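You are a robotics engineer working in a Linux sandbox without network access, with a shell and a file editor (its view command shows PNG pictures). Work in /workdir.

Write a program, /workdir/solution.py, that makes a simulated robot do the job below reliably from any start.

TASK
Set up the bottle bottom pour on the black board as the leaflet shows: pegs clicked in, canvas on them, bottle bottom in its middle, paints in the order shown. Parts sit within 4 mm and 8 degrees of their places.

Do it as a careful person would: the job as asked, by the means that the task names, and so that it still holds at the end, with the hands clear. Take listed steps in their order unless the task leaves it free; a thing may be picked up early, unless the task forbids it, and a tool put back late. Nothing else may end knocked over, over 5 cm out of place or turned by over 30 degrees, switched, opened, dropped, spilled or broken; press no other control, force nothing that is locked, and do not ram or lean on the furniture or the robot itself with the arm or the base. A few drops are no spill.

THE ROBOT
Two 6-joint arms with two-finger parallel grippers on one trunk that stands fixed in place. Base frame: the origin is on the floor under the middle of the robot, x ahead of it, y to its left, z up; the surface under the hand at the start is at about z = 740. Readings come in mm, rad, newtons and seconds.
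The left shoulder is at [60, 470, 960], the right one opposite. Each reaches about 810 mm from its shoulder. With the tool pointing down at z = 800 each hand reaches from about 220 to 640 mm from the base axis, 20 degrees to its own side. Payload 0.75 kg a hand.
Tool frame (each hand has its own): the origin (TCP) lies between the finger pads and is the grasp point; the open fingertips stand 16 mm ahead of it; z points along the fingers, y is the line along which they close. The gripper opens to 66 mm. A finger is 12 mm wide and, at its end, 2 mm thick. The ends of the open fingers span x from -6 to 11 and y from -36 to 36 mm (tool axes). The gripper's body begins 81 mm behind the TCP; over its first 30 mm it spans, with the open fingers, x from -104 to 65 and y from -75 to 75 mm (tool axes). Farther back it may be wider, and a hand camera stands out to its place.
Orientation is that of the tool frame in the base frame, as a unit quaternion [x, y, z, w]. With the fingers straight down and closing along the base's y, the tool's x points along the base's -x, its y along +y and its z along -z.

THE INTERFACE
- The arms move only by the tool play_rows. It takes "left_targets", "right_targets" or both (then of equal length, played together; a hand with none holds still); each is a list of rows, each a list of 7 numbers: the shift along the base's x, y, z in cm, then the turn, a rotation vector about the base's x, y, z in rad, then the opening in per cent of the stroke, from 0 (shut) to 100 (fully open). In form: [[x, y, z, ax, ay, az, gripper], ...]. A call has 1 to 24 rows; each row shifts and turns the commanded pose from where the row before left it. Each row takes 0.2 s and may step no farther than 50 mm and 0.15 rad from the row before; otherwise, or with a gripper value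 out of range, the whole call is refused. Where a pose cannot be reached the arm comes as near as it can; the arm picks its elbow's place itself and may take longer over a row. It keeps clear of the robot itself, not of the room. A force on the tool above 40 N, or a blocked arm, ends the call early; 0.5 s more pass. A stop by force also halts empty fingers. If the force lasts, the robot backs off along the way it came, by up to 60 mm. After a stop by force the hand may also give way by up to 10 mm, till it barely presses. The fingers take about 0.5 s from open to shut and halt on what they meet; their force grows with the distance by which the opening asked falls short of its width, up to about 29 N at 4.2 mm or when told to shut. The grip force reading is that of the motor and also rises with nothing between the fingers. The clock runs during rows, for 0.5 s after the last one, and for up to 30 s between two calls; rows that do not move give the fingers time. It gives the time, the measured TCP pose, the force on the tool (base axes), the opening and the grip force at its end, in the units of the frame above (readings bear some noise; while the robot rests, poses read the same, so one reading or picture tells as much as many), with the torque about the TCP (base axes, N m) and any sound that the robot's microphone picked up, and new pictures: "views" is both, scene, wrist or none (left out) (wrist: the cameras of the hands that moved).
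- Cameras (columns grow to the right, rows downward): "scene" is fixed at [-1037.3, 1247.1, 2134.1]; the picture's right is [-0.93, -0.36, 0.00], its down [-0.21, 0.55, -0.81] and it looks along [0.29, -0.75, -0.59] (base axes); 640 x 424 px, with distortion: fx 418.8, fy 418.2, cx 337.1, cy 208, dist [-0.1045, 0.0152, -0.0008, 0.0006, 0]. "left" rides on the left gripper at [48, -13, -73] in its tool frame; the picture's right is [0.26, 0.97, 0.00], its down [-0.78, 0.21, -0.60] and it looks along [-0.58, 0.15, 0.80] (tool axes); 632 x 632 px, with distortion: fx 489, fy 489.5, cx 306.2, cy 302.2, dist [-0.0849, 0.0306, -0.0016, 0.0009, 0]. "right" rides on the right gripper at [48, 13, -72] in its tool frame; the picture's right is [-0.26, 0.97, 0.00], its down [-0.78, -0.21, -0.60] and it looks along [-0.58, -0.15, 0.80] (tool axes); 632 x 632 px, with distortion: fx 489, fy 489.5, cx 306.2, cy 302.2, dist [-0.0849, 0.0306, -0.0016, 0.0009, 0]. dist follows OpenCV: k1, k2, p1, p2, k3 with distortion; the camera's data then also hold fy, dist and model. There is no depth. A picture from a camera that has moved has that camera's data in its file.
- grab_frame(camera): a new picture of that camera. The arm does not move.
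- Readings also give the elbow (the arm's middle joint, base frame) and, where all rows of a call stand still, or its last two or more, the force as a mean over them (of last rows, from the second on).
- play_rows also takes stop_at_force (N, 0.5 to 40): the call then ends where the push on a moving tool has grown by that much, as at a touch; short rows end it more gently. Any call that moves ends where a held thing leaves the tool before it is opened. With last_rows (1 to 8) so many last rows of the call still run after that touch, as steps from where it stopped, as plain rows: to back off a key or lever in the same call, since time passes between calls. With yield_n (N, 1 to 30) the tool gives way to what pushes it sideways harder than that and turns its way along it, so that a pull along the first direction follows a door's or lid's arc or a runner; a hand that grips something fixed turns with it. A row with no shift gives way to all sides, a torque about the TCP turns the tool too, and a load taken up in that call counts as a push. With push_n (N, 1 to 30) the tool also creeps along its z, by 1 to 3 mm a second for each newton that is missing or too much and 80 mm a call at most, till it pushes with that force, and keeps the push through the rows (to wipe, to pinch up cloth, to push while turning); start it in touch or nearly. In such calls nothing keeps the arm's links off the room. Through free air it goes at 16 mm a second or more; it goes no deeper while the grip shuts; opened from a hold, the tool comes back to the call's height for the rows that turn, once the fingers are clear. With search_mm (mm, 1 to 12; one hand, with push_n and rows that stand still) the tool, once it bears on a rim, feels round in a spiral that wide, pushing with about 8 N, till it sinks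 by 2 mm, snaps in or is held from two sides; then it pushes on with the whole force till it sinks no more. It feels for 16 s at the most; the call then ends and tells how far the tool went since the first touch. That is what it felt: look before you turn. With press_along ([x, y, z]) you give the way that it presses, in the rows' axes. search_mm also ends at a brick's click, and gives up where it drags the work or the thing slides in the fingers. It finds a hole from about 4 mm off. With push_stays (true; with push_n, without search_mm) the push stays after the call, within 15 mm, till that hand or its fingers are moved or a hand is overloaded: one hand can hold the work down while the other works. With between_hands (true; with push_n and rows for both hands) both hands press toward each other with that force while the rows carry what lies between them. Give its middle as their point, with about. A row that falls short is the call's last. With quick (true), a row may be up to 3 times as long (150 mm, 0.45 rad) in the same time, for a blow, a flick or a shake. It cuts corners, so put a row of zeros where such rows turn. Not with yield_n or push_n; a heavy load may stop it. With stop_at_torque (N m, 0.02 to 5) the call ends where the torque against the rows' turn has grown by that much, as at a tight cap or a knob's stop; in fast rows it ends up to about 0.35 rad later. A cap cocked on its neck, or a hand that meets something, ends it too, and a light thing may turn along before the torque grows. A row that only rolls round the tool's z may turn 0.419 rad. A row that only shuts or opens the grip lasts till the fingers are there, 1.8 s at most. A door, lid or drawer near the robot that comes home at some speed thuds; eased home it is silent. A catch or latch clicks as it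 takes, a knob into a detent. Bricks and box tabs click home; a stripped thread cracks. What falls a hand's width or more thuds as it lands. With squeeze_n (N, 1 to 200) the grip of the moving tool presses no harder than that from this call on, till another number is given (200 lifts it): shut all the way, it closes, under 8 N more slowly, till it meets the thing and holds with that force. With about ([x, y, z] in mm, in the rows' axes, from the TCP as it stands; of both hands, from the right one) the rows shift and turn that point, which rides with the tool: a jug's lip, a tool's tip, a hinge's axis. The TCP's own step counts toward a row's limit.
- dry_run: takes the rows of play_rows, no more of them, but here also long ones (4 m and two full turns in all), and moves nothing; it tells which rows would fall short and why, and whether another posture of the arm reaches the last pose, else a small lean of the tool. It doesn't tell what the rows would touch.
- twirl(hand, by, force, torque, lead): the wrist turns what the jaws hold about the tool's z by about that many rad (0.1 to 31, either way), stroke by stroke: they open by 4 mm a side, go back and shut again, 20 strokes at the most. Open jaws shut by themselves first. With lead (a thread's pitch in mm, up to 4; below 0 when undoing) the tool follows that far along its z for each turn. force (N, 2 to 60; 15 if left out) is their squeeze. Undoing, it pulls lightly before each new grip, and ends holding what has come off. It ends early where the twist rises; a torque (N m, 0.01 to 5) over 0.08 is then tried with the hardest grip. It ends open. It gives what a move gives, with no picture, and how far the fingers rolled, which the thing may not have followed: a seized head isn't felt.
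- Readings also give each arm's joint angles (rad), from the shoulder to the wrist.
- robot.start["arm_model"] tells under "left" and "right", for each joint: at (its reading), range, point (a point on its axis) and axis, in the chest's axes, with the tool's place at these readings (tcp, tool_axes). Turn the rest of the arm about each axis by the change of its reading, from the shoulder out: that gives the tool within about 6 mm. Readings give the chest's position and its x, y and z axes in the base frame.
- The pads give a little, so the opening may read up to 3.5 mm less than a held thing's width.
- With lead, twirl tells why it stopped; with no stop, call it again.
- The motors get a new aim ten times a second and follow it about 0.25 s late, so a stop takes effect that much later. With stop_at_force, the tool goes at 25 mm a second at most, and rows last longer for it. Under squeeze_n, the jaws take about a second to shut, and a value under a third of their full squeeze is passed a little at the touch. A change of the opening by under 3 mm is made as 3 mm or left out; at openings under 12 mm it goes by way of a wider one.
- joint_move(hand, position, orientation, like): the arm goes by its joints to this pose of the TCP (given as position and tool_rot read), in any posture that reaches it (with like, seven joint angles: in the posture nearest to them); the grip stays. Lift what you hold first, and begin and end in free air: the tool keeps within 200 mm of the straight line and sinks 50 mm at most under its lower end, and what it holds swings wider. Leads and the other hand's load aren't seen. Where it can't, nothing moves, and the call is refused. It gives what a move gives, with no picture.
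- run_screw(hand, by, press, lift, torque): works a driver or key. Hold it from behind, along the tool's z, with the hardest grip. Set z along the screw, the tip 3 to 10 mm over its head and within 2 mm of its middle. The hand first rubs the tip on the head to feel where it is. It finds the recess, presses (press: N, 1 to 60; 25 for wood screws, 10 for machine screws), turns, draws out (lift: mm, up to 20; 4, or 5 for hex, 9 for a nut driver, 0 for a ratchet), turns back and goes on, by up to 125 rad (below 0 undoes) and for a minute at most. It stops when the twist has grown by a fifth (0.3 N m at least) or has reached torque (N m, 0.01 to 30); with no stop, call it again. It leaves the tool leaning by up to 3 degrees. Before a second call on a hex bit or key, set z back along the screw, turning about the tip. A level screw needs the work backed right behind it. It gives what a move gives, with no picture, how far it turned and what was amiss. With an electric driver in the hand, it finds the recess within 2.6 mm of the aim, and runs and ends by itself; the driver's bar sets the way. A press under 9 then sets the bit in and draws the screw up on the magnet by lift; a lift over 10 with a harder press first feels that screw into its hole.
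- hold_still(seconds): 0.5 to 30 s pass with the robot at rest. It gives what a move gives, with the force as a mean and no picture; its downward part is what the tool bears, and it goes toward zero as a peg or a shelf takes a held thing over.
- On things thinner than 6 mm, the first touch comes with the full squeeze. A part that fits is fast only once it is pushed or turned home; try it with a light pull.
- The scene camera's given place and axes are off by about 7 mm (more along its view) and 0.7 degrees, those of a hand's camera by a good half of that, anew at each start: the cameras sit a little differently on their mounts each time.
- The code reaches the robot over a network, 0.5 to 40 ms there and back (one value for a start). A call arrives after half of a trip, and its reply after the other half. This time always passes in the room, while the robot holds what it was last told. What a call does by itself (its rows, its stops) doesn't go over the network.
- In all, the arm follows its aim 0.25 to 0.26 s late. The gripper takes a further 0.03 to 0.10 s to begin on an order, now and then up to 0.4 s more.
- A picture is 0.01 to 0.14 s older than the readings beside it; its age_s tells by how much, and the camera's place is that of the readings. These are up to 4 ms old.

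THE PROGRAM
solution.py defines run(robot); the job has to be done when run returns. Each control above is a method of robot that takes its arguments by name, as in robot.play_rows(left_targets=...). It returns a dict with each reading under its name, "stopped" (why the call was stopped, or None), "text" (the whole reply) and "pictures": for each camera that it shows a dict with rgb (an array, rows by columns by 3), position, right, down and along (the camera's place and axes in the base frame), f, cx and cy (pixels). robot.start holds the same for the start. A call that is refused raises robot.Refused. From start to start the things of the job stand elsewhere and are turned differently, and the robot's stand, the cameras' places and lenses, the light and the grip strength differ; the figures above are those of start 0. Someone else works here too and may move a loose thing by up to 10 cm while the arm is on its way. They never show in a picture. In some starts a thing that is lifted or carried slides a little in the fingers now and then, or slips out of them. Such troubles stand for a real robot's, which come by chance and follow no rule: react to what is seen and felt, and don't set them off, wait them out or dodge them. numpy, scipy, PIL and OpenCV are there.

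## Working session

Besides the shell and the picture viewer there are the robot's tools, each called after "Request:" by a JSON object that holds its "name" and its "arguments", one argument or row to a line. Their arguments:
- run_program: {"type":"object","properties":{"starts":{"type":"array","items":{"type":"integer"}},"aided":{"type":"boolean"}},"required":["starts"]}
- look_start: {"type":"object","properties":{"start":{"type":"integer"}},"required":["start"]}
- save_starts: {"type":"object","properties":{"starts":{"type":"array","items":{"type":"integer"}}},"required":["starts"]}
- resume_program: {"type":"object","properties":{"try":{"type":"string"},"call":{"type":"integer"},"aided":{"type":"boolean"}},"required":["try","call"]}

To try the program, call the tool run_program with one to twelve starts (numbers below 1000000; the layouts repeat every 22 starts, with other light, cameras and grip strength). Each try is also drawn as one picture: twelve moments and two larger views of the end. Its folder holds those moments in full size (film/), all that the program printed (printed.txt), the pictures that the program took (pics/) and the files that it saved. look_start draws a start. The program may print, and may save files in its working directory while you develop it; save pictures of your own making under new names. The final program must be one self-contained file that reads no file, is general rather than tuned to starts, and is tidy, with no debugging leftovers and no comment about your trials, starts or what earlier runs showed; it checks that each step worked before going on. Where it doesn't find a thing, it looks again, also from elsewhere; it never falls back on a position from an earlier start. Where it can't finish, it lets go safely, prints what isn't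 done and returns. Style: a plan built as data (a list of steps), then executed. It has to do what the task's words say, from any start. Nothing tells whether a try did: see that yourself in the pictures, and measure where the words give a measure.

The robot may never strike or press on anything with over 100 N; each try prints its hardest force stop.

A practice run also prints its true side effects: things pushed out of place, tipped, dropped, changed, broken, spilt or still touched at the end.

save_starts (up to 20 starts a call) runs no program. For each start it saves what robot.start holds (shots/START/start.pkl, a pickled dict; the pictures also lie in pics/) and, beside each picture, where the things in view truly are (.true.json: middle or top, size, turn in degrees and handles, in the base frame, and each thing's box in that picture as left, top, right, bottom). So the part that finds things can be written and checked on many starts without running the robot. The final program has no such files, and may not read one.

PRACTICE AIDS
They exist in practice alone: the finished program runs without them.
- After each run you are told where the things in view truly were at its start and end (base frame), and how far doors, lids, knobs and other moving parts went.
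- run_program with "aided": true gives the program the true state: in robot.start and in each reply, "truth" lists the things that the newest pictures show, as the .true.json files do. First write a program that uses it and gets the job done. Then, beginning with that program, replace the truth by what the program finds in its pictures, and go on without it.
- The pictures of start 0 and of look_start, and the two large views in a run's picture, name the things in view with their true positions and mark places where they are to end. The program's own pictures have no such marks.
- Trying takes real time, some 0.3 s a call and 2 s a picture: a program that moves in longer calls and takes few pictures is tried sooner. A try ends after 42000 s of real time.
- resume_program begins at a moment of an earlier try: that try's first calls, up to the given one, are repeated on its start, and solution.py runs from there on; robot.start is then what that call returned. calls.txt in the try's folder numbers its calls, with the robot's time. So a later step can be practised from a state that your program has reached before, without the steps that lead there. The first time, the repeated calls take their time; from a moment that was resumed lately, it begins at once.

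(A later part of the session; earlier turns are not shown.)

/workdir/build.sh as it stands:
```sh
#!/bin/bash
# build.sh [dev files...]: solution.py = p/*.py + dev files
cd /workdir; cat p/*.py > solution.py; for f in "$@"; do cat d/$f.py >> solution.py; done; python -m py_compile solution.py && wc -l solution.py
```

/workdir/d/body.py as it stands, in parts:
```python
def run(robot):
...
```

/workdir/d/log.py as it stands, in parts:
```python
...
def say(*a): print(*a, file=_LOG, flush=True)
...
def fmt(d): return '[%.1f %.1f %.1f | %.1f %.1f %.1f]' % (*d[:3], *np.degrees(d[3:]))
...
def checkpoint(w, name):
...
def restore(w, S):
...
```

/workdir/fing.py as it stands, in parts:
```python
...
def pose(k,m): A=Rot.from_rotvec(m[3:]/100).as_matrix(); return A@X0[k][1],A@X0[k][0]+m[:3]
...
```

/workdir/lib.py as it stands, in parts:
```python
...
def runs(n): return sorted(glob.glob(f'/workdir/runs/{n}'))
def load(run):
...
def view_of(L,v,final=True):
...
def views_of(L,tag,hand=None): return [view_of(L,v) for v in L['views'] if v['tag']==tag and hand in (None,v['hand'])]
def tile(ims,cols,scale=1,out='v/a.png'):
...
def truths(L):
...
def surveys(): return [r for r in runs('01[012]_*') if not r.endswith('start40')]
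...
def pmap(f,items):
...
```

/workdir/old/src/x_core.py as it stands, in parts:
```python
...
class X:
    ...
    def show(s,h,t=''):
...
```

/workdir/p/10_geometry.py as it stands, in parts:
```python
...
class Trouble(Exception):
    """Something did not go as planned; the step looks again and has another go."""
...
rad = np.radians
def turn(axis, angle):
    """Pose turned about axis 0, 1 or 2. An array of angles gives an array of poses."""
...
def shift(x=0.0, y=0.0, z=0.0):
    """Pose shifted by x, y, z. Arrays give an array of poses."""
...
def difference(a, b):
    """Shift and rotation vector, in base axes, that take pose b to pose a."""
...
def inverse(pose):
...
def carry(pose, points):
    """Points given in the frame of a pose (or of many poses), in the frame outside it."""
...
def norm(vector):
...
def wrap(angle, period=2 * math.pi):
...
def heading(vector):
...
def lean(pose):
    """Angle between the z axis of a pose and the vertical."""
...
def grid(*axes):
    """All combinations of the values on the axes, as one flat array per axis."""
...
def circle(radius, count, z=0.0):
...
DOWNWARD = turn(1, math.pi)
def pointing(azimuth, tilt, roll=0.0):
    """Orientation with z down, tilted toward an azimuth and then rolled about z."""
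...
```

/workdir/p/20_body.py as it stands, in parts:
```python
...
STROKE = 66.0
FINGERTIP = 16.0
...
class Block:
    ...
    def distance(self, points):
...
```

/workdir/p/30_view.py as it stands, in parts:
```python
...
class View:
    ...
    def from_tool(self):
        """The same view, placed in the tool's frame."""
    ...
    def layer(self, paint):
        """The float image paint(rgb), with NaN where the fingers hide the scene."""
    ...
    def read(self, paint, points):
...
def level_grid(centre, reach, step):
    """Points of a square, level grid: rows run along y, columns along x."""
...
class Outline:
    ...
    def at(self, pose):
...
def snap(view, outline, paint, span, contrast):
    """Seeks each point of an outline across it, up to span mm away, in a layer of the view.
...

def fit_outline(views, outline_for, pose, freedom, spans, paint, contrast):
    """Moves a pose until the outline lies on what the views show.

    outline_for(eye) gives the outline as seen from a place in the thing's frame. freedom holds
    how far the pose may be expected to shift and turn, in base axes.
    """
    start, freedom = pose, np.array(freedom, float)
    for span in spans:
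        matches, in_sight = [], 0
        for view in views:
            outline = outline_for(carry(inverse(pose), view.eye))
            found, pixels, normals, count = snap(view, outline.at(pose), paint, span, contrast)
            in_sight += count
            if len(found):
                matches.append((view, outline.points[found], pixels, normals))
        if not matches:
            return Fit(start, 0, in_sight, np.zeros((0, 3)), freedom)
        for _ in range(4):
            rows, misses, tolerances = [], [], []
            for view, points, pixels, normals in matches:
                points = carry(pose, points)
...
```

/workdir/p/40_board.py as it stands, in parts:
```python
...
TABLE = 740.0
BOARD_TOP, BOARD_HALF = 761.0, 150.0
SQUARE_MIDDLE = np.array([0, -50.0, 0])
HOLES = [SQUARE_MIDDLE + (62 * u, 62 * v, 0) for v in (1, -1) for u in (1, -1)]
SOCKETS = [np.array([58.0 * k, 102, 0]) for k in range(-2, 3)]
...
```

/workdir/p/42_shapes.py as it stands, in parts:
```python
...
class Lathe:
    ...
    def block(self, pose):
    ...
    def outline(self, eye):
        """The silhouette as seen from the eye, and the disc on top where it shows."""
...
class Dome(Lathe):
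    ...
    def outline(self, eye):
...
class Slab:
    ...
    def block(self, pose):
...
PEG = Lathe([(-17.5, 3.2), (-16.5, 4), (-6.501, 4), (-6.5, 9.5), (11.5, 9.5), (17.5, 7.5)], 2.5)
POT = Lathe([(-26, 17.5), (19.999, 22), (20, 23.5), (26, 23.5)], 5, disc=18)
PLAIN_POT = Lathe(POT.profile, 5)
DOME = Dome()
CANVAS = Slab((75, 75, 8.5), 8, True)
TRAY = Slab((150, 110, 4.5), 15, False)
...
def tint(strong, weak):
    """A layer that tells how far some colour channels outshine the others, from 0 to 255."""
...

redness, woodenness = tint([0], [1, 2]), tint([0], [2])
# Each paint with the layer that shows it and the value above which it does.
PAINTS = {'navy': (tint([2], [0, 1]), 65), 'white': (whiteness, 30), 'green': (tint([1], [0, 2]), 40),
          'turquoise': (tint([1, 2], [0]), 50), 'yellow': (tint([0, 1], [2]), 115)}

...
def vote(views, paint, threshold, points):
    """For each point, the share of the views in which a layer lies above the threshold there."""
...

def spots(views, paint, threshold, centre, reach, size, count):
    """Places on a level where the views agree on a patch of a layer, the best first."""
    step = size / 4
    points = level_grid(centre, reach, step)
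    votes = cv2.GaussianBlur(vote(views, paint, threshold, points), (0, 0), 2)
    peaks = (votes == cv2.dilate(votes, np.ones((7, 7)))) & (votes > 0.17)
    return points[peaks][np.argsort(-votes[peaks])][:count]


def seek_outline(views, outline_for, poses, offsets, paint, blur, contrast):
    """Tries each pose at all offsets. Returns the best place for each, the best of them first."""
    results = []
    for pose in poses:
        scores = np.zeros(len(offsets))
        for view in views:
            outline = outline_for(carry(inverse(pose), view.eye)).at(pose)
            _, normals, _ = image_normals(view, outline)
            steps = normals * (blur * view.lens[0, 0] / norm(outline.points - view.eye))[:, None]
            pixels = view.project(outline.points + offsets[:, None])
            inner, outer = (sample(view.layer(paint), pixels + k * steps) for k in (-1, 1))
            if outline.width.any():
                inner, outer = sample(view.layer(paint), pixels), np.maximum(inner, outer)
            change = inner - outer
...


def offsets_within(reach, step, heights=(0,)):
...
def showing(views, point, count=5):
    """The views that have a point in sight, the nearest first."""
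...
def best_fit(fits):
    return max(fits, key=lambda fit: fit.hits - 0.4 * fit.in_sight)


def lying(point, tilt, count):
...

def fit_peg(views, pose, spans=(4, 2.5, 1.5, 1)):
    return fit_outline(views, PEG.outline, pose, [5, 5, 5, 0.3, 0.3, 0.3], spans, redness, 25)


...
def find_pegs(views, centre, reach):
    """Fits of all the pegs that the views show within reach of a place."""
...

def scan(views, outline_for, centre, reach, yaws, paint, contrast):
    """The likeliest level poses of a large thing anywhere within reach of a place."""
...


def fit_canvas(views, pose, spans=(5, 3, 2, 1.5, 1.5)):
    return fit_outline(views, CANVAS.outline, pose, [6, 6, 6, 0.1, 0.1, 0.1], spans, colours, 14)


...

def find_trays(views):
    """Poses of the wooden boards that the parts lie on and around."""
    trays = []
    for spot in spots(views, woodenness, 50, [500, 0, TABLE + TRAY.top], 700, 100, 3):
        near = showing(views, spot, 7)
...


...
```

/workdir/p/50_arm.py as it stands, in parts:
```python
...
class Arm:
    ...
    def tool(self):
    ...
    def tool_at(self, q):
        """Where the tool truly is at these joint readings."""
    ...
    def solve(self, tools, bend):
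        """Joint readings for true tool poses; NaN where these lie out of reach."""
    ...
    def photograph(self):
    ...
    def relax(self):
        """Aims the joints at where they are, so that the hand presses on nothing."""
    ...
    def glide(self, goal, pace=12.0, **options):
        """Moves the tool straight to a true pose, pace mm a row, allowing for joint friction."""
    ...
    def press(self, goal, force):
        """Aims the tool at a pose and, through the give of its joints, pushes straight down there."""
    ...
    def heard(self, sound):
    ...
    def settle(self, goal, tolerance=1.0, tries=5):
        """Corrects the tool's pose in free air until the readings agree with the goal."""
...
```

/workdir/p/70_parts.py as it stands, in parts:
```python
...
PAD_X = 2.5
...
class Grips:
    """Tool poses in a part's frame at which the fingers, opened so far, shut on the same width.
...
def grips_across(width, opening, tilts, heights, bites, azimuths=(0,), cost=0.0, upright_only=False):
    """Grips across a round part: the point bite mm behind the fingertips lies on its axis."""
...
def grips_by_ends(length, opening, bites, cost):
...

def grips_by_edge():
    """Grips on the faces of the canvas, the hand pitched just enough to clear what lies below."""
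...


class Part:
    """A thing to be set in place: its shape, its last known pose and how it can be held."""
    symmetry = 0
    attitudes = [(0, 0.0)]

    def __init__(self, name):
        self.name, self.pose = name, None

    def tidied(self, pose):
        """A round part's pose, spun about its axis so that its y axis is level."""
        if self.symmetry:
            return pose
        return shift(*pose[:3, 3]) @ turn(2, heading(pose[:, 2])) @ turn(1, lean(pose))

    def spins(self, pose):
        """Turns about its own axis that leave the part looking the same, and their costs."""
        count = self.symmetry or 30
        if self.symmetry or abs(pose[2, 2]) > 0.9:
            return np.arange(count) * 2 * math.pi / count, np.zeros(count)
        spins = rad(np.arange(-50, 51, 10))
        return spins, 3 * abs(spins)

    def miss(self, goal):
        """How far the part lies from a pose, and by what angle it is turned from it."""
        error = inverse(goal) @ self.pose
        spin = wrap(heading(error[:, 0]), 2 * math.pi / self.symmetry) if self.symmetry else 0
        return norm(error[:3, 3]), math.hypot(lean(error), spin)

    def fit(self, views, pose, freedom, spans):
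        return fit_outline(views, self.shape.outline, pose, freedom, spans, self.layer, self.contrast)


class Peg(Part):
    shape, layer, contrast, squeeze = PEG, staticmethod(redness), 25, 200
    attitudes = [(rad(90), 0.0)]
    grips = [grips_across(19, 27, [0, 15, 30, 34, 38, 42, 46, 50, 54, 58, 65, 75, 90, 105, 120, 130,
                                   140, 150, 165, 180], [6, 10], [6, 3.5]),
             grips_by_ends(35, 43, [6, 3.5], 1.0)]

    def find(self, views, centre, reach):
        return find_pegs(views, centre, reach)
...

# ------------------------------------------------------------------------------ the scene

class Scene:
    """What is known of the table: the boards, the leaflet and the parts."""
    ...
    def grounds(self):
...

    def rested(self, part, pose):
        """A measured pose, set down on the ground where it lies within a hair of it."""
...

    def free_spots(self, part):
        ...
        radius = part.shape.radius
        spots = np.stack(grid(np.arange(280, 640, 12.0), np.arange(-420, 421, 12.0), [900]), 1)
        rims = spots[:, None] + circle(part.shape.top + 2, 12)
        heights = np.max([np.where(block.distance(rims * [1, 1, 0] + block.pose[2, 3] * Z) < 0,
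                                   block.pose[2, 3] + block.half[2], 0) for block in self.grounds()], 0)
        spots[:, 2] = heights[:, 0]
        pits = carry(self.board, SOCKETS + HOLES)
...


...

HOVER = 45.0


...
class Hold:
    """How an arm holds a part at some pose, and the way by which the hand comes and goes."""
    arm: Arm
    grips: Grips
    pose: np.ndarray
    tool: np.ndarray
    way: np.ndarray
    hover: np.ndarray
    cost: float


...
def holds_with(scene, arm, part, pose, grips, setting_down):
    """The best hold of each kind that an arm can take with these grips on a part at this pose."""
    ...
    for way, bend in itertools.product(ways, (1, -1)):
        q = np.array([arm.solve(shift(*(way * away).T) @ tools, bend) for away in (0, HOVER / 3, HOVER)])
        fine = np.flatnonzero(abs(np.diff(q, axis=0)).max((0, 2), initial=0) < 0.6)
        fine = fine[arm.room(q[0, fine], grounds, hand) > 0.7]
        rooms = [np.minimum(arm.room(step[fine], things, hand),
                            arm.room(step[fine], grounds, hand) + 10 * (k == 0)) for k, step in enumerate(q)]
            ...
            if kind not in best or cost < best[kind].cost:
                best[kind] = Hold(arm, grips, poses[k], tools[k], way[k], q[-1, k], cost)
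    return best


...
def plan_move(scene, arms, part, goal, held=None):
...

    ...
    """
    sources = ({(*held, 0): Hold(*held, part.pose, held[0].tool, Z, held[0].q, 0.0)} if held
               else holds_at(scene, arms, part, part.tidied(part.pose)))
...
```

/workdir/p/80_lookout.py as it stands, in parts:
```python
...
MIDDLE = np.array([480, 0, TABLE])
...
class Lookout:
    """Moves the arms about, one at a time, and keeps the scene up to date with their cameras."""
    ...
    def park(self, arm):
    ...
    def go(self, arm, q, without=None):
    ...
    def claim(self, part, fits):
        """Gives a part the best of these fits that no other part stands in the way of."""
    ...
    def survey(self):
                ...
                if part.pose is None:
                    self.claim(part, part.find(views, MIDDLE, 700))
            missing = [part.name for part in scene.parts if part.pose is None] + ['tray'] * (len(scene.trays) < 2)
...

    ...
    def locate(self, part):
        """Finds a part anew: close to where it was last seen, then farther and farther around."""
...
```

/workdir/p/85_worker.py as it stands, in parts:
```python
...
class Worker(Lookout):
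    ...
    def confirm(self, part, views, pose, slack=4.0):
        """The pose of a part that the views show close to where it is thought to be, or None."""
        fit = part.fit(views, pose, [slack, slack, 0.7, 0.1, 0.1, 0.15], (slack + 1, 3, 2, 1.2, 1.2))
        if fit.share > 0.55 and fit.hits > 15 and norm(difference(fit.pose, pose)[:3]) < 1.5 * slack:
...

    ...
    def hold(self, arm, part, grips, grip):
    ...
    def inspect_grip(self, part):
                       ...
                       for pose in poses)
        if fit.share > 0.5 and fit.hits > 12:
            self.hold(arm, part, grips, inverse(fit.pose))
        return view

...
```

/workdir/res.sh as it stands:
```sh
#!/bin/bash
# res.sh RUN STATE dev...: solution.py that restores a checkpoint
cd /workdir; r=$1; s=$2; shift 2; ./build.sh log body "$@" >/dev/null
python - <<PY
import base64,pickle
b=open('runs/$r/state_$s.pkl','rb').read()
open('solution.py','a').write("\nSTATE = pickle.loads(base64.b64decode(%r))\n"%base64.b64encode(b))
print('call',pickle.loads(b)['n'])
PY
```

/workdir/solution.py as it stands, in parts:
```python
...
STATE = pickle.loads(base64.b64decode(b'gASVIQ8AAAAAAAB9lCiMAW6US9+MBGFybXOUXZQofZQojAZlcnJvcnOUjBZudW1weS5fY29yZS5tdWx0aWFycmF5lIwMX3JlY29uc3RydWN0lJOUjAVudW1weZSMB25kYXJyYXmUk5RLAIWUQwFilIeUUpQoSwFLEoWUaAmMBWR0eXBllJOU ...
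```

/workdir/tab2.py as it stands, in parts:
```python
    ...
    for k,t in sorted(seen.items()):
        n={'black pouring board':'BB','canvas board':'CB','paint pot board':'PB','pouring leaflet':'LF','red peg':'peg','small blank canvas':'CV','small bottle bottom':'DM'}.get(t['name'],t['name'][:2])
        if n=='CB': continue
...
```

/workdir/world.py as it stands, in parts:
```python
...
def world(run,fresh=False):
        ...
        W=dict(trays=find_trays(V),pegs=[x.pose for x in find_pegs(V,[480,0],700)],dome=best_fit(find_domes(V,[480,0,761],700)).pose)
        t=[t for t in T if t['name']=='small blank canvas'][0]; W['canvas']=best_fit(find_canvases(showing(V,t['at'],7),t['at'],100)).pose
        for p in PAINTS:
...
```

View /workdir/v/a.png

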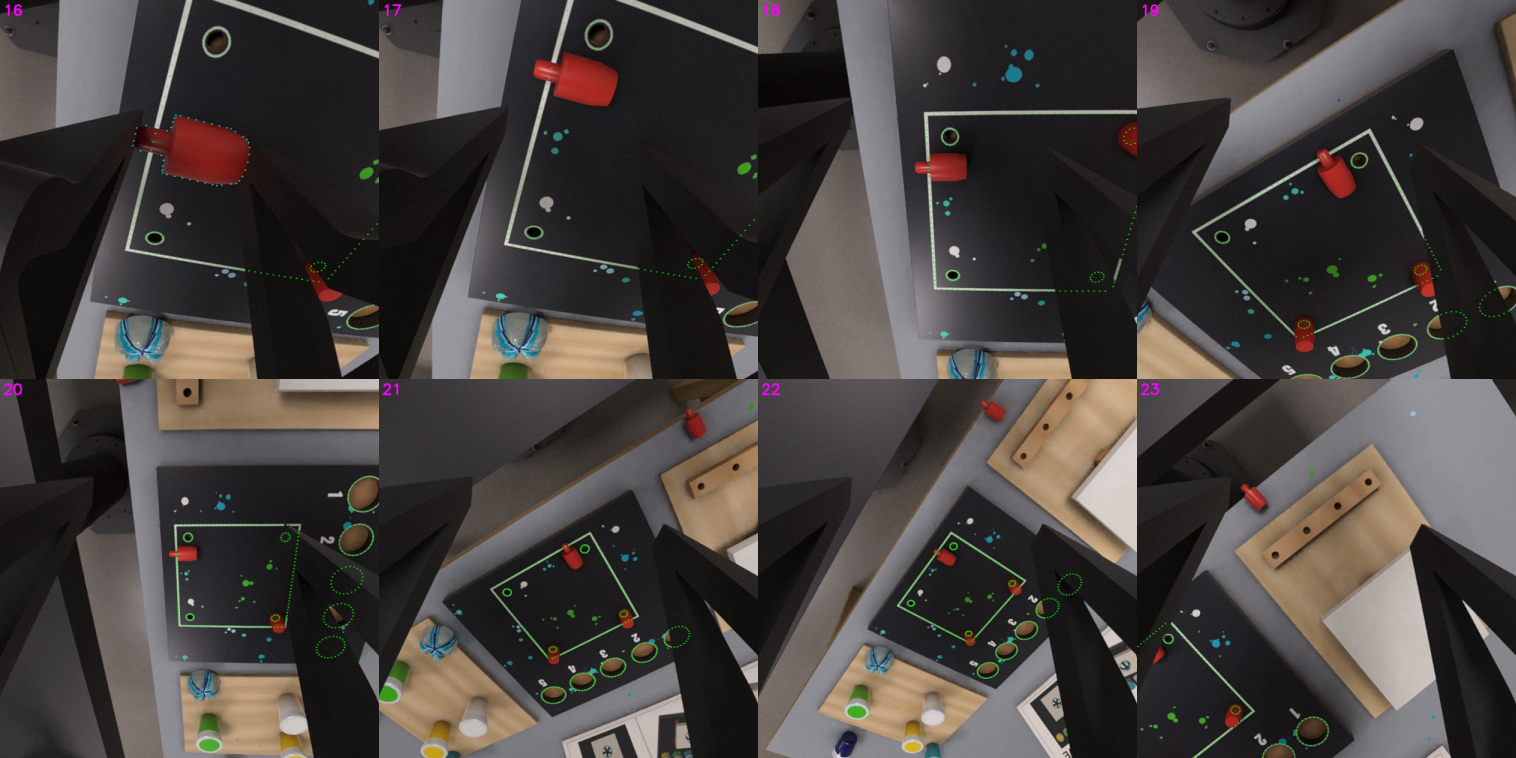

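```bash
cd /workdir; cat > t1.py <<'EOF'
from lib import *
L=load('022_start0'); V=[view_of(L,L['views'][k],False) for k in range(18,23)]
for W,r in((V[:2],50),(V,170)):
    print(spots(W,redness,90,[316,-12,758],r,12,7)); print([(f.pose[:3,3],np.degrees(lean(f.pose)).round(),f.hits,f.in_sight) for f in find_pegs(W,np.array([316,-12,770]),r)])
tile([V[1].layer(redness)[100:400,250:550]+60,V[3].layer(redness)[200:400,250:450]+60],2,2)
EOF
python t1.py
```

```text
[[323.  -5. 758.]]
[]
[[ 323.   -5.  758.]
 [ 452. -116.  758.]
 [ 452.   13.  758.]]
[(array([ 445.9 , -110.12,  768.  ]), np.float64(2.0), 91, 156), (array([445.18,  14.32, 778.11]), np.float64(176.0), 64, 105)]
```

View /workdir/v/a.png

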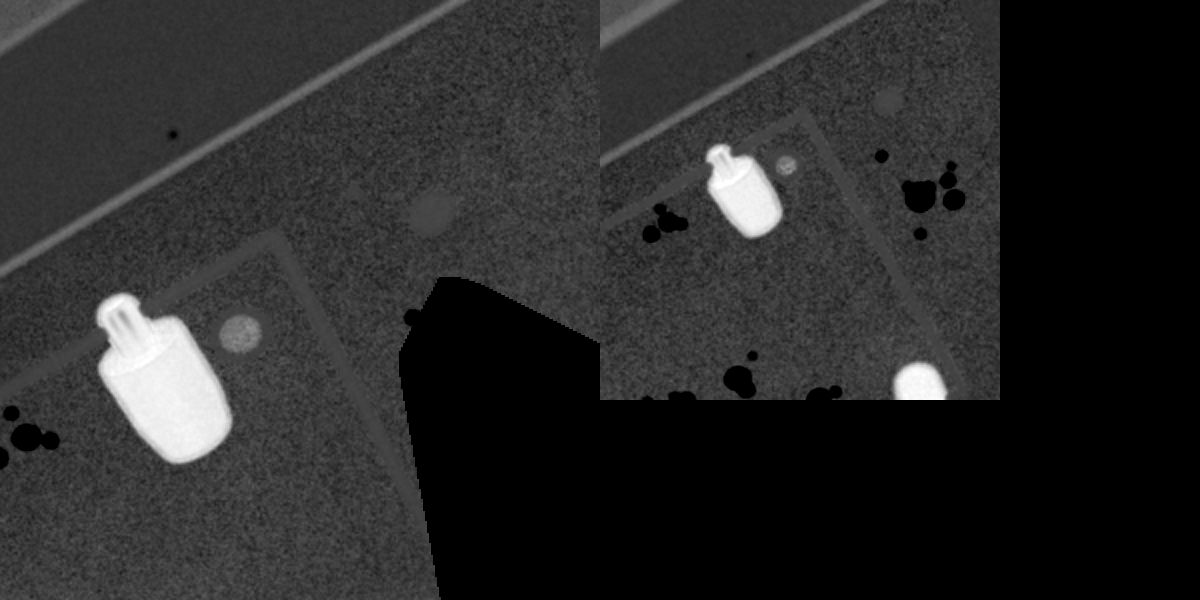

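```bash
cd /workdir; cp -r p old/p_ctx4a; python - <<'EOF'
s=open('/workdir/p/42_shapes.py').read()
s=s.replace('''redness, woodenness = tint([0], [1, 2]), tint([0], [2])
''','''def red_light(rgb):
    return np.maximum(rgb[..., 0] - 1.15 * rgb[..., 1:].max(-1), 0)


redness, woodenness, blueness = tint([0], [1, 2]), tint([0], [2]), tint([1, 2], [0])
''').replace("'turquoise': (tint([1, 2], [0]), 50)","'turquoise': (blueness, 50)")
a=s.index('def spots('); b=s.index('def seek_outline(')
s=s[:a]+'''def spots(views, paint, threshold, points, count):
    """The points of a grid around which the views agree on a patch of a layer, the best first."""
    votes = cv2.GaussianBlur(vote(views, paint, threshold, points), (0, 0), 2)
    peaks = (votes == cv2.dilate(votes, np.ones((7, 7)))) & (votes > 0.17)
    return points[peaks][np.argsort(-votes[peaks])][:count]


'''+s[b:]
a=s.index('def fit_peg('); b=s.index('def scan(')
s=s[:a]+s[b:]
a=s.index('def fit_canvas('); b=s.index('def find_trays(')
s=s[:a]+s[b:]
s=s.replace("spots(views, woodenness, 50, [500, 0, TABLE + TRAY.top], 700, 100, 3)","spots(views, woodenness, 50, level_grid([500, 0, TABLE + TRAY.top], 700, 25), 3)")
open('/workdir/p/42_shapes.py','w').write(s)

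s=open('/workdir/p/30_view.py').read()
s=s.replace("def fit_outline(views, outline_for, pose, freedom, spans, paint, contrast):","def fit_outline(views, outline_for, pose, freedom, spans, paint, contrast, floor=-math.inf):")
s=s.replace("how far the pose may be expected to shift and turn, in base axes.\n","how far the pose may be expected to shift and turn, in base axes. Nothing shows below floor.\n")
s=s.replace('''            found, pixels, normals, count = snap(view, outline.at(pose), paint, span, contrast)
''','''            outline = outline[carry(pose, outline.points)[:, 2] > floor]
            if not len(outline.points):
                continue
            found, pixels, normals, count = snap(view, outline.at(pose), paint, span, contrast)
''')
open('/workdir/p/30_view.py','w').write(s)

s=open('/workdir/p/70_parts.py').read()
a=s.index('class Part:'); b=s.index('# ------------------------------------------------------------------------------ the scene')
s=s[:a]+'''class Part:
    """A thing to be set in place: its shape, its last known pose, how it is found and held.

    A part without symmetry is round. attitudes lists the tilts in which it can be put down on the
    way, with their costs. An outline counts as found with least_share of it and least_hits points.
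    """
    symmetry, attitudes, squeeze = 0, [], 200
    least_share, least_hits, doubt = 0.55, 40, 0.15

    def __init__(self, name):
        self.name, self.pose = name, None

    def tidied(self, pose):
        """A round part's pose, spun about its axis so that its y axis is level."""
        if self.symmetry:
            return pose
        return shift(*pose[:3, 3]) @ turn(2, heading(pose[:, 2])) @ turn(1, lean(pose))

    def spun_like(self, pose, other):
        """A round part's pose, spun about its axis so that it comes nearest to another."""
        if self.symmetry:
            return pose
        m = inverse(pose) @ other
        return pose @ turn(2, math.atan2(m[1, 0] - m[0, 1], m[0, 0] + m[1, 1]))

    def spins(self, pose):
        """Turns about its own axis that leave the part looking the same, and their costs."""
        count = self.symmetry or 30
        if self.symmetry or abs(pose[2, 2]) > 0.9:
            return np.arange(count) * 2 * math.pi / count, np.zeros(count)
        spins = rad(np.arange(-50, 51, 10))
        return spins, 3 * abs(spins)

    def miss(self, goal):
        """How far the part lies from a pose, and by what angle it is turned from it."""
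        error = inverse(goal) @ self.pose
        spin = wrap(heading(error[:, 0]), 2 * math.pi / self.symmetry) if self.symmetry else 0
        return norm(error[:3, 3]), math.hypot(lean(error), spin)

    def fit(self, views, pose, freedom, spans, floor=-math.inf):
        fit = fit_outline(views, self.shape.outline, pose, freedom, spans, self.layer, self.contrast, floor)
        fit.pose = self.spun_like(fit.pose, pose)
        return fit

    def credible(self, views, fit):
        return fit.share > self.least_share and fit.hits > self.least_hits

    def find(self, scene, views, centre, reach):
        """Fits of everything within reach of a place that the views show to be like this part."""
        fits = []
        for near, poses in self.guesses(views, lambda step: scene.surface(self, centre, reach, step)):
            tries = [self.fit(near, pose, [5] * 3 + [self.doubt] * 3, (5, 3, 2, 1.5, 1.2), scene.floor(pose))
                     for pose in poses]
            fits += [fit for fit in tries if self.credible(near, fit)]
        return fits


class Peg(Part):
    shape, layer, contrast = PEG, staticmethod(red_light), 10
    least_share, least_hits, doubt = 0.45, 25, 0.3
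    attitudes = [(rad(90), 0.0)]
    grips = [grips_across(19, 27, [0, 15, 30, 34, 38, 42, 46, 50, 54, 58, 65, 75, 90, 105, 120, 130,
                                   140, 150, 165, 180], [6, 10], [6, 3.5]),
             grips_by_ends(35, 43, [6, 3.5], 1.0)]

    def guesses(self, views, surface):
        for spot in spots(views, redness, 90, surface(3) + 11 * Z, 7):
            near = showing(views, spot)
            poses = [*lying(spot, rad(95), 12), shift(*spot), shift(*spot) @ DOWNWARD]
            poses = seek_outline(near, PEG.outline, poses, offsets_within(9, 3, (-6, 0, 6)), redness, 2.5, 25)
            yield near, poses[:3] + [pose for pose in poses[3:] if lean(pose) < 0.1]


class Pot(Part):
    layer, contrast, squeeze, least_hits = staticmethod(colours), 14, 12, 50
    attitudes = [(0, 0.0), (rad(83), 2.0)]
    grips = [grips_across(47, 56, [0, 10, 20, 30], [22], [12], upright_only=True),
             grips_across(47, 53, [38, 46, 54, 58, 62, 66, 70], [22], [7], cost=0.5, upright_only=True),
             grips_across(42, 55, [34, 38, 42, 46, 50, 54, 58, 65, 75, 90, 105, 120, 130, 140, 150],
                          [4, 8], [12], cost=0.3)]

    def __init__(self, paint):
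        super().__init__(f'{paint} paint')
        self.paint, self.shape = PAINTS[paint], PLAIN_POT if paint == 'white' else POT

    def credible(self, views, fit):
        spine = [(0, 0, z) for z in (-20, -10, 0)] if lean(fit.pose) > 1 else circle(9, 5, POT.top)
        return super().credible(views, fit) and vote(views, *self.paint, carry(fit.pose, spine)).mean() > 0.4

    def guesses(self, views, surface):
        for height, upright in ((50, True), (21, False)):
            for spot in spots(views, *self.paint, surface(5) + height * Z, 4):
                near = showing(views, spot)
                poses = [shift(*spot - POT.top * Z)] if upright else lying(spot, rad(83), 16)
                offsets = offsets_within(12, 4, (-11, -4, 2, 8) if upright else (-1, 6))
                yield near, seek_outline(near, self.shape.outline, poses, offsets, colours, 3, 14)[:3]


class BottleBottom(Part):
    shape, layer, contrast, squeeze, symmetry, least_share = DOME, staticmethod(darkness), 25, 5, 5, 0.6
    attitudes = [(0, 0.0)]
    grips = [grips_across(57, STROKE, [0, 10, 20, 30, 40], [-5, -3], [4.5], range(0, 72, 12))]

    def guesses(self, views, surface):
        for spot in spots(views, blueness, 30, surface(6) + 17.5 * Z, 4):
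            near = showing(views, spot)
            poses = shift(*spot - 5 * Z) @ turn(2, rad(np.arange(0, 72, 9)))
            offsets = offsets_within(12, 2, (-4.5, 0, 4.5))
            yield near, seek_outline(near, DOME.outline, poses, offsets, darkness, 3, 20)[:2]


class Canvas(Part):
    shape, layer, contrast, symmetry = CANVAS, staticmethod(colours), 14, 4
    least_hits, doubt = 70, 0.1
    grips = [grips_by_edge()]

    def guesses(self, views, surface):
        for level in (TABLE + 50, TABLE + 35, TABLE + 18):
            for spot in spots(views, brightness, 120, surface(25) * [1, 1, 0] + (level + CANVAS.top) * Z, 2):
                near = showing(views, spot, 6)
                yield near, scan(near, CANVAS.outline, spot - CANVAS.top * Z, 150,
                                 rad(np.arange(0, 90, 10)), colours, 14)


'''+s[b:]
s=s.replace('''    def rested(self, part, pose):''','''    def heights(self, points, part=None):
        """Heights of what a part would rest on at these points."""
        supports = self.grounds()
        if part is self.dome and self.canvas.pose is not None:
            supports.append(CANVAS.block(self.canvas.pose))
        return np.max([np.where(block.distance(points * [1, 1, 0] + block.pose[2, 3] * Z) < 0,
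                                block.pose[2, 3] + block.half[2], TABLE) for block in supports], 0)

    def surface(self, part, centre, reach, step):
        points = level_grid(centre, reach, step)
        points[..., 2] = self.heights(points, part)
        return points

    def floor(self, pose):
        """The level below which nothing shows of a part that is sunk into the board."""
        sunk = lean(pose) < 0.4 and self.heights(pose[:3, 3]) > BOARD_TOP - 1
        return BOARD_TOP + 1 if sunk else -math.inf

    def rested(self, part, pose):''')
a=s.index("        heights = np.max([np.where(block.distance(rims"); b=s.index("        spots[:, 2] = heights[:, 0]")
s=s[:a]+"        heights = self.heights(rims)\n"+s[b:]
s=s.replace("np.arange(280, 640, 12.0)","np.arange(300, 640, 12.0)")
open('/workdir/p/70_parts.py','w').write(s)

s=open('/workdir/p/80_lookout.py').read()
s=s.replace("part.find(views,","part.find(self.scene, views,")
open('/workdir/p/80_lookout.py','w').write(s)
s=open('/workdir/p/85_worker.py').read()
s=s.replace("(slack + 1, 3, 2, 1.2, 1.2))","(slack + 1, 3, 2, 1.2, 1.2),\n                       self.scene.floor(pose))")
s=s.replace('''        if fit.share > 0.5 and fit.hits > 12:
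            self.hold(arm, part, grips, inverse(fit.pose))''','''        if fit.share > 0.5 and fit.hits > 12:
            self.hold(arm, part, grips, inverse(part.spun_like(fit.pose, poses[0])))''')
open('/workdir/p/85_worker.py','w').write(s)
EOF
cat > t1.py <<'EOF'
from lib import *
names={'peg':'red peg','canvas':'small blank canvas','bottle':'small bottle bottom'}
def one(run):
    L=load(run); V=views_of(L,'survey'); T=truths(L); w=Lookout.__new__(Lookout); S=w.scene=Scene(L['board']); t0=time.time(); S.trays=find_trays(V); o=run[-2:]+' trays %d'%len(S.trays); worst=1
    for p in S.parts:
        F=p.find(S,V,MIDDLE,700); n=names.get(p.name.split()[0],p.name+' pot')
        if not w.claim(p,F): o+=' | %s NONE'%p.name; continue
        f=min(F,key=lambda f:norm(f.pose[:2,3]-p.pose[:2,3])); t=min((t for t in T if t['name']==n),key=lambda t:norm(t['at']-p.pose[:3,3])); e=p.pose[:3,3]-t['at']; dt=np.degrees(lean(p.pose))-t['tilt']
        if norm(e[:2])>6 or abs(e[2])>2 or abs(dt)>7 or f.share<p.least_share+0.1: o+=' | %s %s dt %.0f share %.2f'%(p.name,e.round(1),dt,f.share)
    return o+' %.0fs'%(time.time()-t0)
R=[r for r in surveys() if not r.endswith('33')]+runs('015_*')
for o in pmap(one,R): print(o)
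L=load('022_start0'); V=[view_of(L,L['views'][k],False) for k in range(18,23)]; S=Scene(L['board'])
for W,r in((V[:2],50),(V,170)): print([(f.pose[:3,3].round(1).tolist(),int(np.degrees(lean(f.pose))),f.hits,f.in_sight) for f in S.pegs[0].find(S,W,np.array([316,-12,770]),r)])
EOF
python t1.py
```

```text
t0 trays 2 16s
23 trays 2 | peg 1 [6.1 0.4 1. ] dt -1 share 0.87 | peg 2 [7.6 0.3 0.6] dt -1 share 0.90 | peg 4 [ 5.3 -8.2  1. ] dt -4 share 0.62 | canvas [ 5.8 -0.7  0.4] dt 0 share 0.60 17s
24 trays 2 16s
25 trays 2 16s
26 trays 2 | peg 4 [11.   3.5  0.8] dt 0 share 0.54 15s
27 trays 2 15s
28 trays 2 16s
29 trays 2 | white paint [ 3.2 -0.2  0.2] dt 1 share 0.62 16s
30 trays 2 16s
31 trays 2 | peg 4 [-4.7  4.1  1.2] dt 4 share 0.62 14s
32 trays 2 15s
34 trays 2 | peg 3 [ 6.4  9.3 -0.1] dt -4 share 0.66 | peg 4 [ 7.  -9.1 -0.3] dt -2 share 0.54 15s
35 trays 2 | peg 3 [-1.7  9.6 -0. ] dt -5 share 0.78 16s
36 trays 2 16s
37 trays 2 16s
38 trays 2 15s
39 trays 2 | turquoise paint [ 6.4 -2.   0.1] dt 2 share 0.91 | yellow paint [6.  0.1 0.2] dt 1 share 0.87 16s
41 trays 2 17s
42 trays 2 | peg 4 [0.4 8.8 1.2] dt -12 share 0.69 | yellow paint [ 3.1 -0.4  2.2] dt 0 share 0.92 17s
43 trays 2 16s
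t0 trays 2 16s
t2 trays 2 16s
[([316.7, -2.9, 770.1], 89, 89, 89), ([326.6, -3.3, 768.3], 82, 53, 91), ([324.8, -2.6, 771.9], 169, 41, 81), ([324.8, -3.8, 764.4], 9, 33, 51)]
[([316.7, -2.8, 770.7], 90, 232, 234), ([326.6, -3.2, 768.6], 82, 143, 227), ([325.2, -2.6, 770.9], 166, 115, 205), ([324.5, -3.8, 763.4], 10, 87, 120), ([445.0, -109.3, 768.0], 5, 121, 121), ([445.2, -109.5, 775.5], 178, 137, 164), ([451.2, -113.5, 770.8], 102, 105, 159), ([446.5, 14.2, 768.2], 5, 88, 91), ([446.0, 14.3, 776.8], 179, 97, 108), ([446.3, 14.3, 769.6], 99, 72, 107)]
```

```bash
cd /workdir; python - <<'EOF'
s=open('/workdir/p/42_shapes.py').read()
s=s.replace("key=lambda fit: fit.hits - 0.4 * fit.in_sight)","key=lambda fit: fit.hits / (fit.in_sight + 15))")
open('/workdir/p/42_shapes.py','w').write(s)
s=open('/workdir/p/70_parts.py').read()
s=s.replace('''            yield near, poses[:3] + [pose for pose in poses[3:] if lean(pose) < 0.1]''','''            reverse = [shift(*pose[:3, 2] * 10) @ pose @ turn(0, math.pi) for pose in poses[:3]]
            yield near, poses[:3] + reverse + [pose for pose in poses[3:] if lean(pose) < 0.1]''')
open('/workdir/p/70_parts.py','w').write(s)
EOF
python t1.py | cut -c1-250
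```

```text
t0 trays 2 19s
23 trays 2 | peg 1 [7.6 0.4 0.6] dt -1 share 0.91 | peg 2 [6.1 0.4 1. ] dt -2 share 0.87 | peg 4 [6.1 1.1 0.6] dt -1 share 0.67 | canvas [ 5.8 -0.7  0.4] dt 0 share 0.60 20s
24 trays 2 20s
25 trays 2 20s
26 trays 2 18s
27 trays 2 18s
28 trays 2 17s
29 trays 2 | white paint [ 3.2 -0.2  0.2] dt 1 share 0.62 16s
30 trays 2 13s
31 trays 2 13s
32 trays 2 12s
34 trays 2 | peg 4 [ 3.5 -2.5  3. ] dt 62 share 0.66 12s
35 trays 2 14s
36 trays 2 13s
37 trays 2 13s
38 trays 2 13s
39 trays 2 | turquoise paint [ 6.4 -2.   0.1] dt 2 share 0.91 | yellow paint [6.  0.1 0.2] dt 1 share 0.87 17s
41 trays 2 20s
42 trays 2 | yellow paint [ 3.1 -0.4  2.2] dt 0 share 0.92 19s
43 trays 2 18s
t0 trays 2 16s
t2 trays 2 17s
[([316.7, -2.9, 770.1], 89, 89, 89), ([326.6, -3.3, 768.3], 82, 53, 91), ([324.8, -2.6, 771.9], 169, 41, 81), ([326.6, -3.2, 768.4], 82, 53, 90), ([316.7, -2.9, 770.2], 90, 93, 93), ([324.9, -3.9, 763.5], 8, 31, 49), ([324.8, -3.8, 764.4], 9, 33, 51)
[([316.7, -2.8, 770.7], 90, 232, 234), ([326.6, -3.2, 768.6], 82, 143, 227), ([325.2, -2.6, 770.9], 166, 115, 205), ([325.4, -3.3, 768.1], 69, 137, 217), ([316.7, -2.8, 770.6], 90, 230, 231), ([324.3, -4.0, 762.9], 12, 85, 117), ([324.5, -3.8, 763.4]
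```

```bash
cd /workdir; python - <<'EOF'
s=open('/workdir/p/70_parts.py').read()
a=s.index('def grips_by_edge('); b=s.index('class Part:')
s=s[:a]+'''def grips_by_edge(level_tools, asides):
    """Grips on the faces of the canvas, the hand pitched just enough to clear what lies below."""
    kind, pitch = grid(np.arange(len(level_tools)), rad(np.arange(14, 42, 2)))
    tools = level_tools[kind] @ turn(0, pitch * np.sign(level_tools[kind, 2, 1]))
    return Grips(17, 36, tools, 4 * pitch + abs(asides[kind]) / 40, kinds=kind)


'''+s[b:]
s=s.replace('''    def miss(self, goal):''','''    def hanging(self, grip):
        """What a grip becomes once the part is lifted."""
        return grip

    def keeping(self, grips, grip):
        """The grips in which the part can be set down from this one."""
        return Grips(grips.width, grips.opening, grip[None], np.zeros(1))

    def miss(self, goal):''')
s=s.replace('''class Canvas(Part):
''','''class Canvas(Part):
    """It is taken by its faces at an edge. Lifted, it lines up with the fingers and hangs aslant."""
''')
s=s.replace('''    grips = [grips_by_edge()]
''','''    asides, rolls = grid([0, -24, 24, -36, 36], rad([-90, 90]))
    grips = [grips_by_edge(shift(8 - CANVAS.half[0], asides) @ pointing(0, math.pi / 2, rolls), asides)]

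    def hanging(self, grip):
        return grip @ turn(0, math.asin(grip[2, 2]) * np.sign(grip[2, 1]))

    def keeping(self, grips, grip):
        return grips_by_edge(grip[None], np.zeros(1))
''')
s=s.replace('''    """How an arm holds a part at some pose, and the way by which the hand comes and goes."""''','''    """How an arm holds a part at some pose, and the way by which the hand comes and goes.

    hover and lifted are the joint readings at the far end of that way, without and with the part.
    """''')
s=s.replace("    hover: np.ndarray\n","    hover: np.ndarray\n    lifted: np.ndarray\n")
s=s.replace("HOVER = 45.0\n","HOVER, CANVAS_LIFT = 45.0, 85.0\n")
s=s.replace('''        q = np.array([arm.solve(shift(*(way * away).T) @ tools, bend) for away in (0, HOVER / 3, HOVER)])
        fine = np.flatnonzero(abs(np.diff(q, axis=0)).max((0, 2), initial=0) < 0.6)
''','''        q = np.array([arm.solve(shift(*(way * away).T) @ tools, bend) for away in (0, HOVER / 3, HOVER)])
        lifted = arm.solve(shift(z=CANVAS_LIFT) @ tools, bend) if part is scene.canvas else q[-1]
        fine = np.flatnonzero(abs(np.diff([*q, lifted], axis=0)).max((0, 2), initial=0) < 0.6)
''')
s=s.replace("way[k], q[-1, k], cost)","way[k], q[-1, k], lifted[k], cost)").replace("held[0].tool, Z, held[0].q, 0.0)","held[0].tool, Z, None, None, 0.0)")
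open('/workdir/p/70_parts.py','w').write(s)
EOF
cat > p/85_worker.py <<'EOF'
# ------------------------------------------------------------------------------ handling

class Worker(Lookout):
    """Takes parts, carries them and sets them down, and checks each of these by sight."""

    def __init__(self, robot):
        super().__init__(robot)
        self.held = None
        self.grip = None

    def confirm(self, part, view, pose):
        """The pose of a part that a view shows close to where it is thought to be, or None."""
        fit = part.fit([view], pose, [4, 4, 0.7, 0.1, 0.1, 0.15], (5, 3, 2, 1.2, 1.2), self.scene.floor(pose))
        if fit.share > 0.65 and fit.hits > 15 and norm(difference(fit.pose, pose)[:3]) < 5:
            return self.scene.rested(part, fit.pose)
        return None

    def approach(self, arm, goal, way, stop):
        """Goes to a pose along a way, straightening up where there are stop mm still to go."""
        for distance, pace, tolerance in ((stop, 12, 2.0), (0, 4, 1.3))[not stop:]:
            pose = shift(*way * distance) @ goal
            if arm.glide(pose, pace):
                raise Trouble(f"the {arm.hand} arm stopped: {arm.reply['stopped']}")
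            arm.settle(pose, tolerance)

    def take(self, part, hold):
        """Picks a part up. Returns False if it is not where it was thought to be."""
        arm, grips = hold.arm, hold.grips
        self.go(arm, hold.hover)
        arm.grip(grips.opening)
        pose = self.confirm(part, arm.photograph(), hold.pose)
        if pose is None:
            return False
        part.pose, correction = pose, pose @ inverse(hold.pose)
        try:
            self.approach(arm, correction @ hold.tool, hold.way, 20)
            grip = inverse(pose) @ arm.tool
            arm.grip(0, part.squeeze)
            if not -5 < arm.gap - grips.width < 4 + 8 * (part is self.scene.canvas):
                raise Trouble(f'the fingers missed the {part.name}')
        except Trouble:
            arm.grip(grips.opening)
            arm.glide(correction @ arm.tool_at(hold.hover))
            raise
        self.keep(arm, part, grips, part.hanging(inverse(hold.pose) @ hold.tool))
        arm.glide(correction @ arm.tool_at(hold.lifted), 6)
        return True

    def keep(self, arm, part, grips, grip):
        self.held, self.grip = (arm, part.keeping(grips, grip)), grip
        balls = part.shape.balls()
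        arm.load = np.c_[carry(inverse(grip), balls[:, :3]), balls[:, 3]]

    def inspect_grip(self, part):
        """Looks at how the part lies in the hand."""
        arm, grips = self.held
        view = arm.photograph()
        if arm.gap < grips.width - 8:
            raise Trouble(f'the {part.name} has slipped from the fingers')
        pivot = shift(PAD_X, 0, FINGERTIP - 6)
        poses = pivot @ turn(1, rad([0, -20, 20, -40, 40])) @ inverse(pivot) @ inverse(self.grip)
        fit = best_fit(part.fit([view.from_tool()], pose, [4, 0.7, 4, 0.03, 0.25, 0.03], (5, 3, 2, 1, 1))
                       for pose in poses)
        if fit.share > 0.5 and fit.hits > 12:
            self.keep(arm, part, grips, inverse(part.spun_like(fit.pose, poses[0])))
        return view, fit

    def bring(self, part, goal, pose=None):
        """Carries the part in the hand over a pose, or wherever is best on the way to its goal.

        Returns the hold that sets it down there.
        """
        for _ in range(4):
            (arm, grips), grip = self.held, self.grip
            holds = {} if pose is None else holds_with(self.scene, arm, part, pose, grips, True)
            hold = next(iter(holds.values()), None)
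            if hold is None or hold.cost > 5:
                _, hold = plan_move(self.scene, self.arms, part, goal, self.held)
            pose = hold.pose
            self.go(arm, hold.lifted, part)
            self.inspect_grip(part)
            slide = difference(self.grip, grip)
            if norm(slide[:3]) < 3 and norm(slide[3:]) < 0.1:
                hold.tool = pose @ self.grip @ inverse(pose @ grip) @ hold.tool
                return hold
        raise Trouble(f'the {part.name} keeps sliding in the fingers')

    def release(self, part, hold):
        """Opens the fingers and withdraws the hand."""
        arm = hold.arm
        part.pose = hold.pose
        arm.grip(hold.grips.opening)
        self.held, arm.load = None, np.zeros((0, 4))
        arm.glide(shift(*hold.way * HOVER) @ arm.tool, 6)

    def set_down(self, part, hold):
        self.approach(hold.arm, hold.tool, Z, 8)

    def plug_in(self, part, hold):
        """Feels for the hole with the pin of a peg, then pushes harder and harder until it clicks."""
        arm = hold.arm
        for offset in [0 * Z, 0 * Z, *circle(1.5, 5), *circle(3, 8)]:
            above = shift(*offset + 13.5 * Z) @ hold.tool
            self.approach(arm, above, Z, 0)
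            arm.glide(shift(*offset + 5 * Z) @ hold.tool, 3)
            reached = difference(arm.tool, hold.tool)[:3]
            if reached[2] < 9.2:
                break
            arm.glide(shift(z=4) @ above)
        else:
            raise Trouble(f'{part.name} does not find its hole')
        for push in (8, 15, 22, 29):
            if arm.press(shift(*reached[:2]) @ hold.tool, push) or arm.heard('snap'):
                break
        arm.relax()

    def lay_down(self, part, hold):
        """Sets the hanging edge of the canvas on the far pegs, then lowers it on the open finger."""
        arm = hold.arm
        pitch = math.asin(-hold.tool[2, 2])
        hinge = hold.pose @ shift(69.5, 0, CANVAS.bottom)
        tilted = hinge @ turn(1, pitch) @ inverse(hinge) @ hold.pose @ self.grip
        self.approach(arm, tilted, Z, 8)
        arm.grip(hold.grips.opening)
        arm.glide(hold.tool, 3)

    def advance(self, step):
        """Moves a part to its goal, or to a stop on the way there."""
        part, goal, pose = step.part, self.scene.board @ step.place, None
        if not self.held:
            source, target = plan_move(self.scene, self.arms, part, goal)
            if not self.take(part, source):
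                return self.locate(part)
            self.inspect_grip(part)
            pose = target.pose
        hold = self.bring(part, goal, pose)
        arrived = norm(hold.pose[:3, 3] - goal[:3, 3]) < 1
        (step.seat if arrived else Worker.set_down)(self, part, hold)
        self.release(part, hold)
        part.pose = self.confirm(part, hold.arm.photograph(), hold.pose)
        if part.pose is None:
            part.pose = hold.pose
            self.locate(part)

    def in_place(self, step):
        if self.held or step.part.pose is None:
            return False
        distance, angle = step.part.miss(self.scene.board @ step.place)
        return distance < 2.5 and angle < rad(5)


@dataclass
class Step:
    """A part, its place in the frame of the board and the way in which it is seated there."""
    part: Part
    place: np.ndarray
    seat: callable


def make_plan(scene, paints):
    return [*(Step(peg, shift(*hole + 6.5 * Z), Worker.plug_in) for peg, hole in zip(scene.pegs, HOLES)),
            Step(scene.canvas, shift(*SQUARE_MIDDLE + 32.5 * Z), Worker.lay_down),
            Step(scene.dome, shift(*SQUARE_MIDDLE + 53.5 * Z), Worker.set_down),
            *(Step(scene.pots[paint], shift(*socket + 13 * Z), Worker.set_down)
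              for paint, socket in zip(paints, SOCKETS))]
EOF
cat > d/trace.py <<'EOF'
def traced(cls, name, show):
    f = getattr(cls, name)
    def g(self, *a, **k):
        r = f(self, *a, **k); t = show(self, r, *a, **k)
        if t: say(t)
        return r
    setattr(cls, name, g)
def force(a): return np.array(a.reply[a.hand + '_force']).round()
VERBOSE = False
traced(Arm, 'glide', lambda a, r, goal, *x, **k: VERBOSE and '    #%d glide err %s F%s' % (a.robot.n, fmt(difference(a.tool, goal)), force(a)))
traced(Arm, 'press', lambda a, r, goal, f: '  #%d press %d %s F%s' % (a.robot.n, f, difference(a.tool, goal)[:3], force(a)))
traced(Arm, 'grip', lambda a, r, o, *x, **k: o == 0 and '  #%d shut gap %.1f' % (a.robot.n, a.gap))
traced(Worker, 'approach', lambda w, r, a, goal, *x: (VERBOSE or norm(difference(a.tool, goal)[:3]) > 1.5) and '  #%d approach err %s' % (a.robot.n, fmt(difference(a.tool, goal))))
LAST = []
_fit = Part.fit
def fit(*a, **k): r = _fit(*a, **k); LAST[:] = [r]; return r
Part.fit = fit
traced(Worker, 'confirm', lambda w, r, part, view, pose: '  v%d confirm %s %s %d/%d' % (view.number, r is not None, fmt(difference(LAST[0].pose, pose)), LAST[0].hits, LAST[0].in_sight))
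_inspect = Worker.inspect_grip
def inspect(w, part):
    before = inverse(w.grip); v, f = _inspect(w, part); say('  v%d in hand %s %d/%d gap %.1f' % (v.number, fmt(difference(inverse(w.grip), before)), f.hits, f.in_sight, w.held[0].gap)); w.arms[0].robot.views[-1]['held'] = (part.name, inverse(w.grip)); return v, f
Worker.inspect_grip = inspect
def describe(h): return '%s g%d tilt %.0f cost %.1f' % (h.arm.hand, h.grips.width, 180 - np.degrees(lean(h.tool)), h.cost)
traced(Worker, 'locate', lambda w, r, part: '  v%d located %s lean %.0f' % (len(w.arms[0].robot.views) - 1, part.pose[:3, 3], np.degrees(lean(part.pose))))
_plan_move = plan_move
def plan_move(scene, arms, part, goal, held=None):
    a, b = _plan_move(scene, arms, part, goal, held); say(' plan', part.name, 'held' if held else describe(a), '->', describe(b), 'GOAL' if norm(b.pose[:3, 3] - goal[:3, 3]) < 1 else b.pose[:3, 3].round()); return a, b
EOF
cat > d/e1.py <<'EOF'
def body(robot, w):
    restore(w, STATE); S = w.scene
    for step in make_plan(S, w.order):
        if w.in_place(step): continue
        for k in range(4):
            if w.in_place(step): break
            w.advance(step)
        say('miss', np.round(step.part.miss(S.board @ step.place), 2)); checkpoint(w, step.part.name)
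    for a in w.arms: w.park(a)
EOF
./res.sh 022_start0 peg_2 trace e1
```

```text
call 306
```

Request:
{"name": "resume_program", "arguments": {
  "try": "022_start0",
  "call": 306,
  "aided": true
}}

```text
start 0: the program ran to its end; ended at 782 s after 332 calls; force stops 0; side effects: none; picture: runs/023_start0/film.png
truly, at the start (base frame, mm): black pouring board middle [436.0, -47.0, 750.0], turned -91.0 degrees; small blank canvas middle [495.0, 250.0, 787.0], turned -91.0 degrees; small bottle bottom middle [338.0, -253.0, 762.0], turned -73.0 degrees; navy paint pot middle [395.0, -517.0, 760.0], turned 4.0 degrees; white paint pot middle [486.0, -294.0, 775.0], turned -133.0 degrees; turquoise paint pot middle [583.0, -441.0, 775.0], turned 34.0 degrees; green paint pot middle [348.0, -350.0, 775.0], turned -91.0 degrees; yellow paint pot middle [499.0, -393.0, 775.0], turned 24.0 degrees; red peg middle [384.0, 318.0, 758.0], turned -78.0 degrees; red peg middle [522.0, 125.0, 749.0], turned -108.0 degrees; paint pot board middle [448.0, -350.0, 744.0], turned -90.0 degrees; canvas board middle [445.0, 252.0, 759.0], turned -91.0 degrees; pouring leaflet middle [786.0, -30.0, 873.0], turned -93.0 degrees
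truly, at the end (base frame, mm): black pouring board middle [436.0, -47.0, 750.0], turned -91.0 degrees; small blank canvas middle [495.0, 250.0, 787.0], turned -91.0 degrees; small bottle bottom middle [383.0, -44.0, 774.0], turned -92.0 degrees; navy paint pot middle [538.0, 67.0, 775.0], turned 128.0 degrees; white paint pot middle [536.0, 8.0, 775.0], turned 116.0 degrees; turquoise paint pot middle [570.0, -412.0, 775.0], turned 33.0 degrees; green paint pot middle [348.0, -350.0, 775.0], turned -91.0 degrees; yellow paint pot middle [500.0, -392.0, 775.0], turned 24.0 degrees; red peg middle [447.0, 14.0, 768.0], turned 83.0 degrees; red peg middle [445.0, -109.0, 768.0], turned 136.0 degrees; paint pot board middle [448.0, -349.0, 744.0], turned -90.0 degrees; canvas board middle [445.0, 252.0, 759.0], turned -91.0 degrees
Traceback (most recent call last):
  File "solution.py", line 1787, in run
    body(robot, w)
    ~~~~^^^^^^^^^^
  File "solution.py", line 1825, in body
    w.advance(step)
    ~~~~~~~~~^^^^^^
  File "solution.py", line 1704, in advance
    if not self.take(part, source):
           ~~~~~~~~~^^^^^^^^^^^^^^
  File "solution.py", line 1612, in take
    raise Trouble(f'the fingers missed the {part.name}')
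<run_path>.Trouble: the fingers missed the turquoise paint
```

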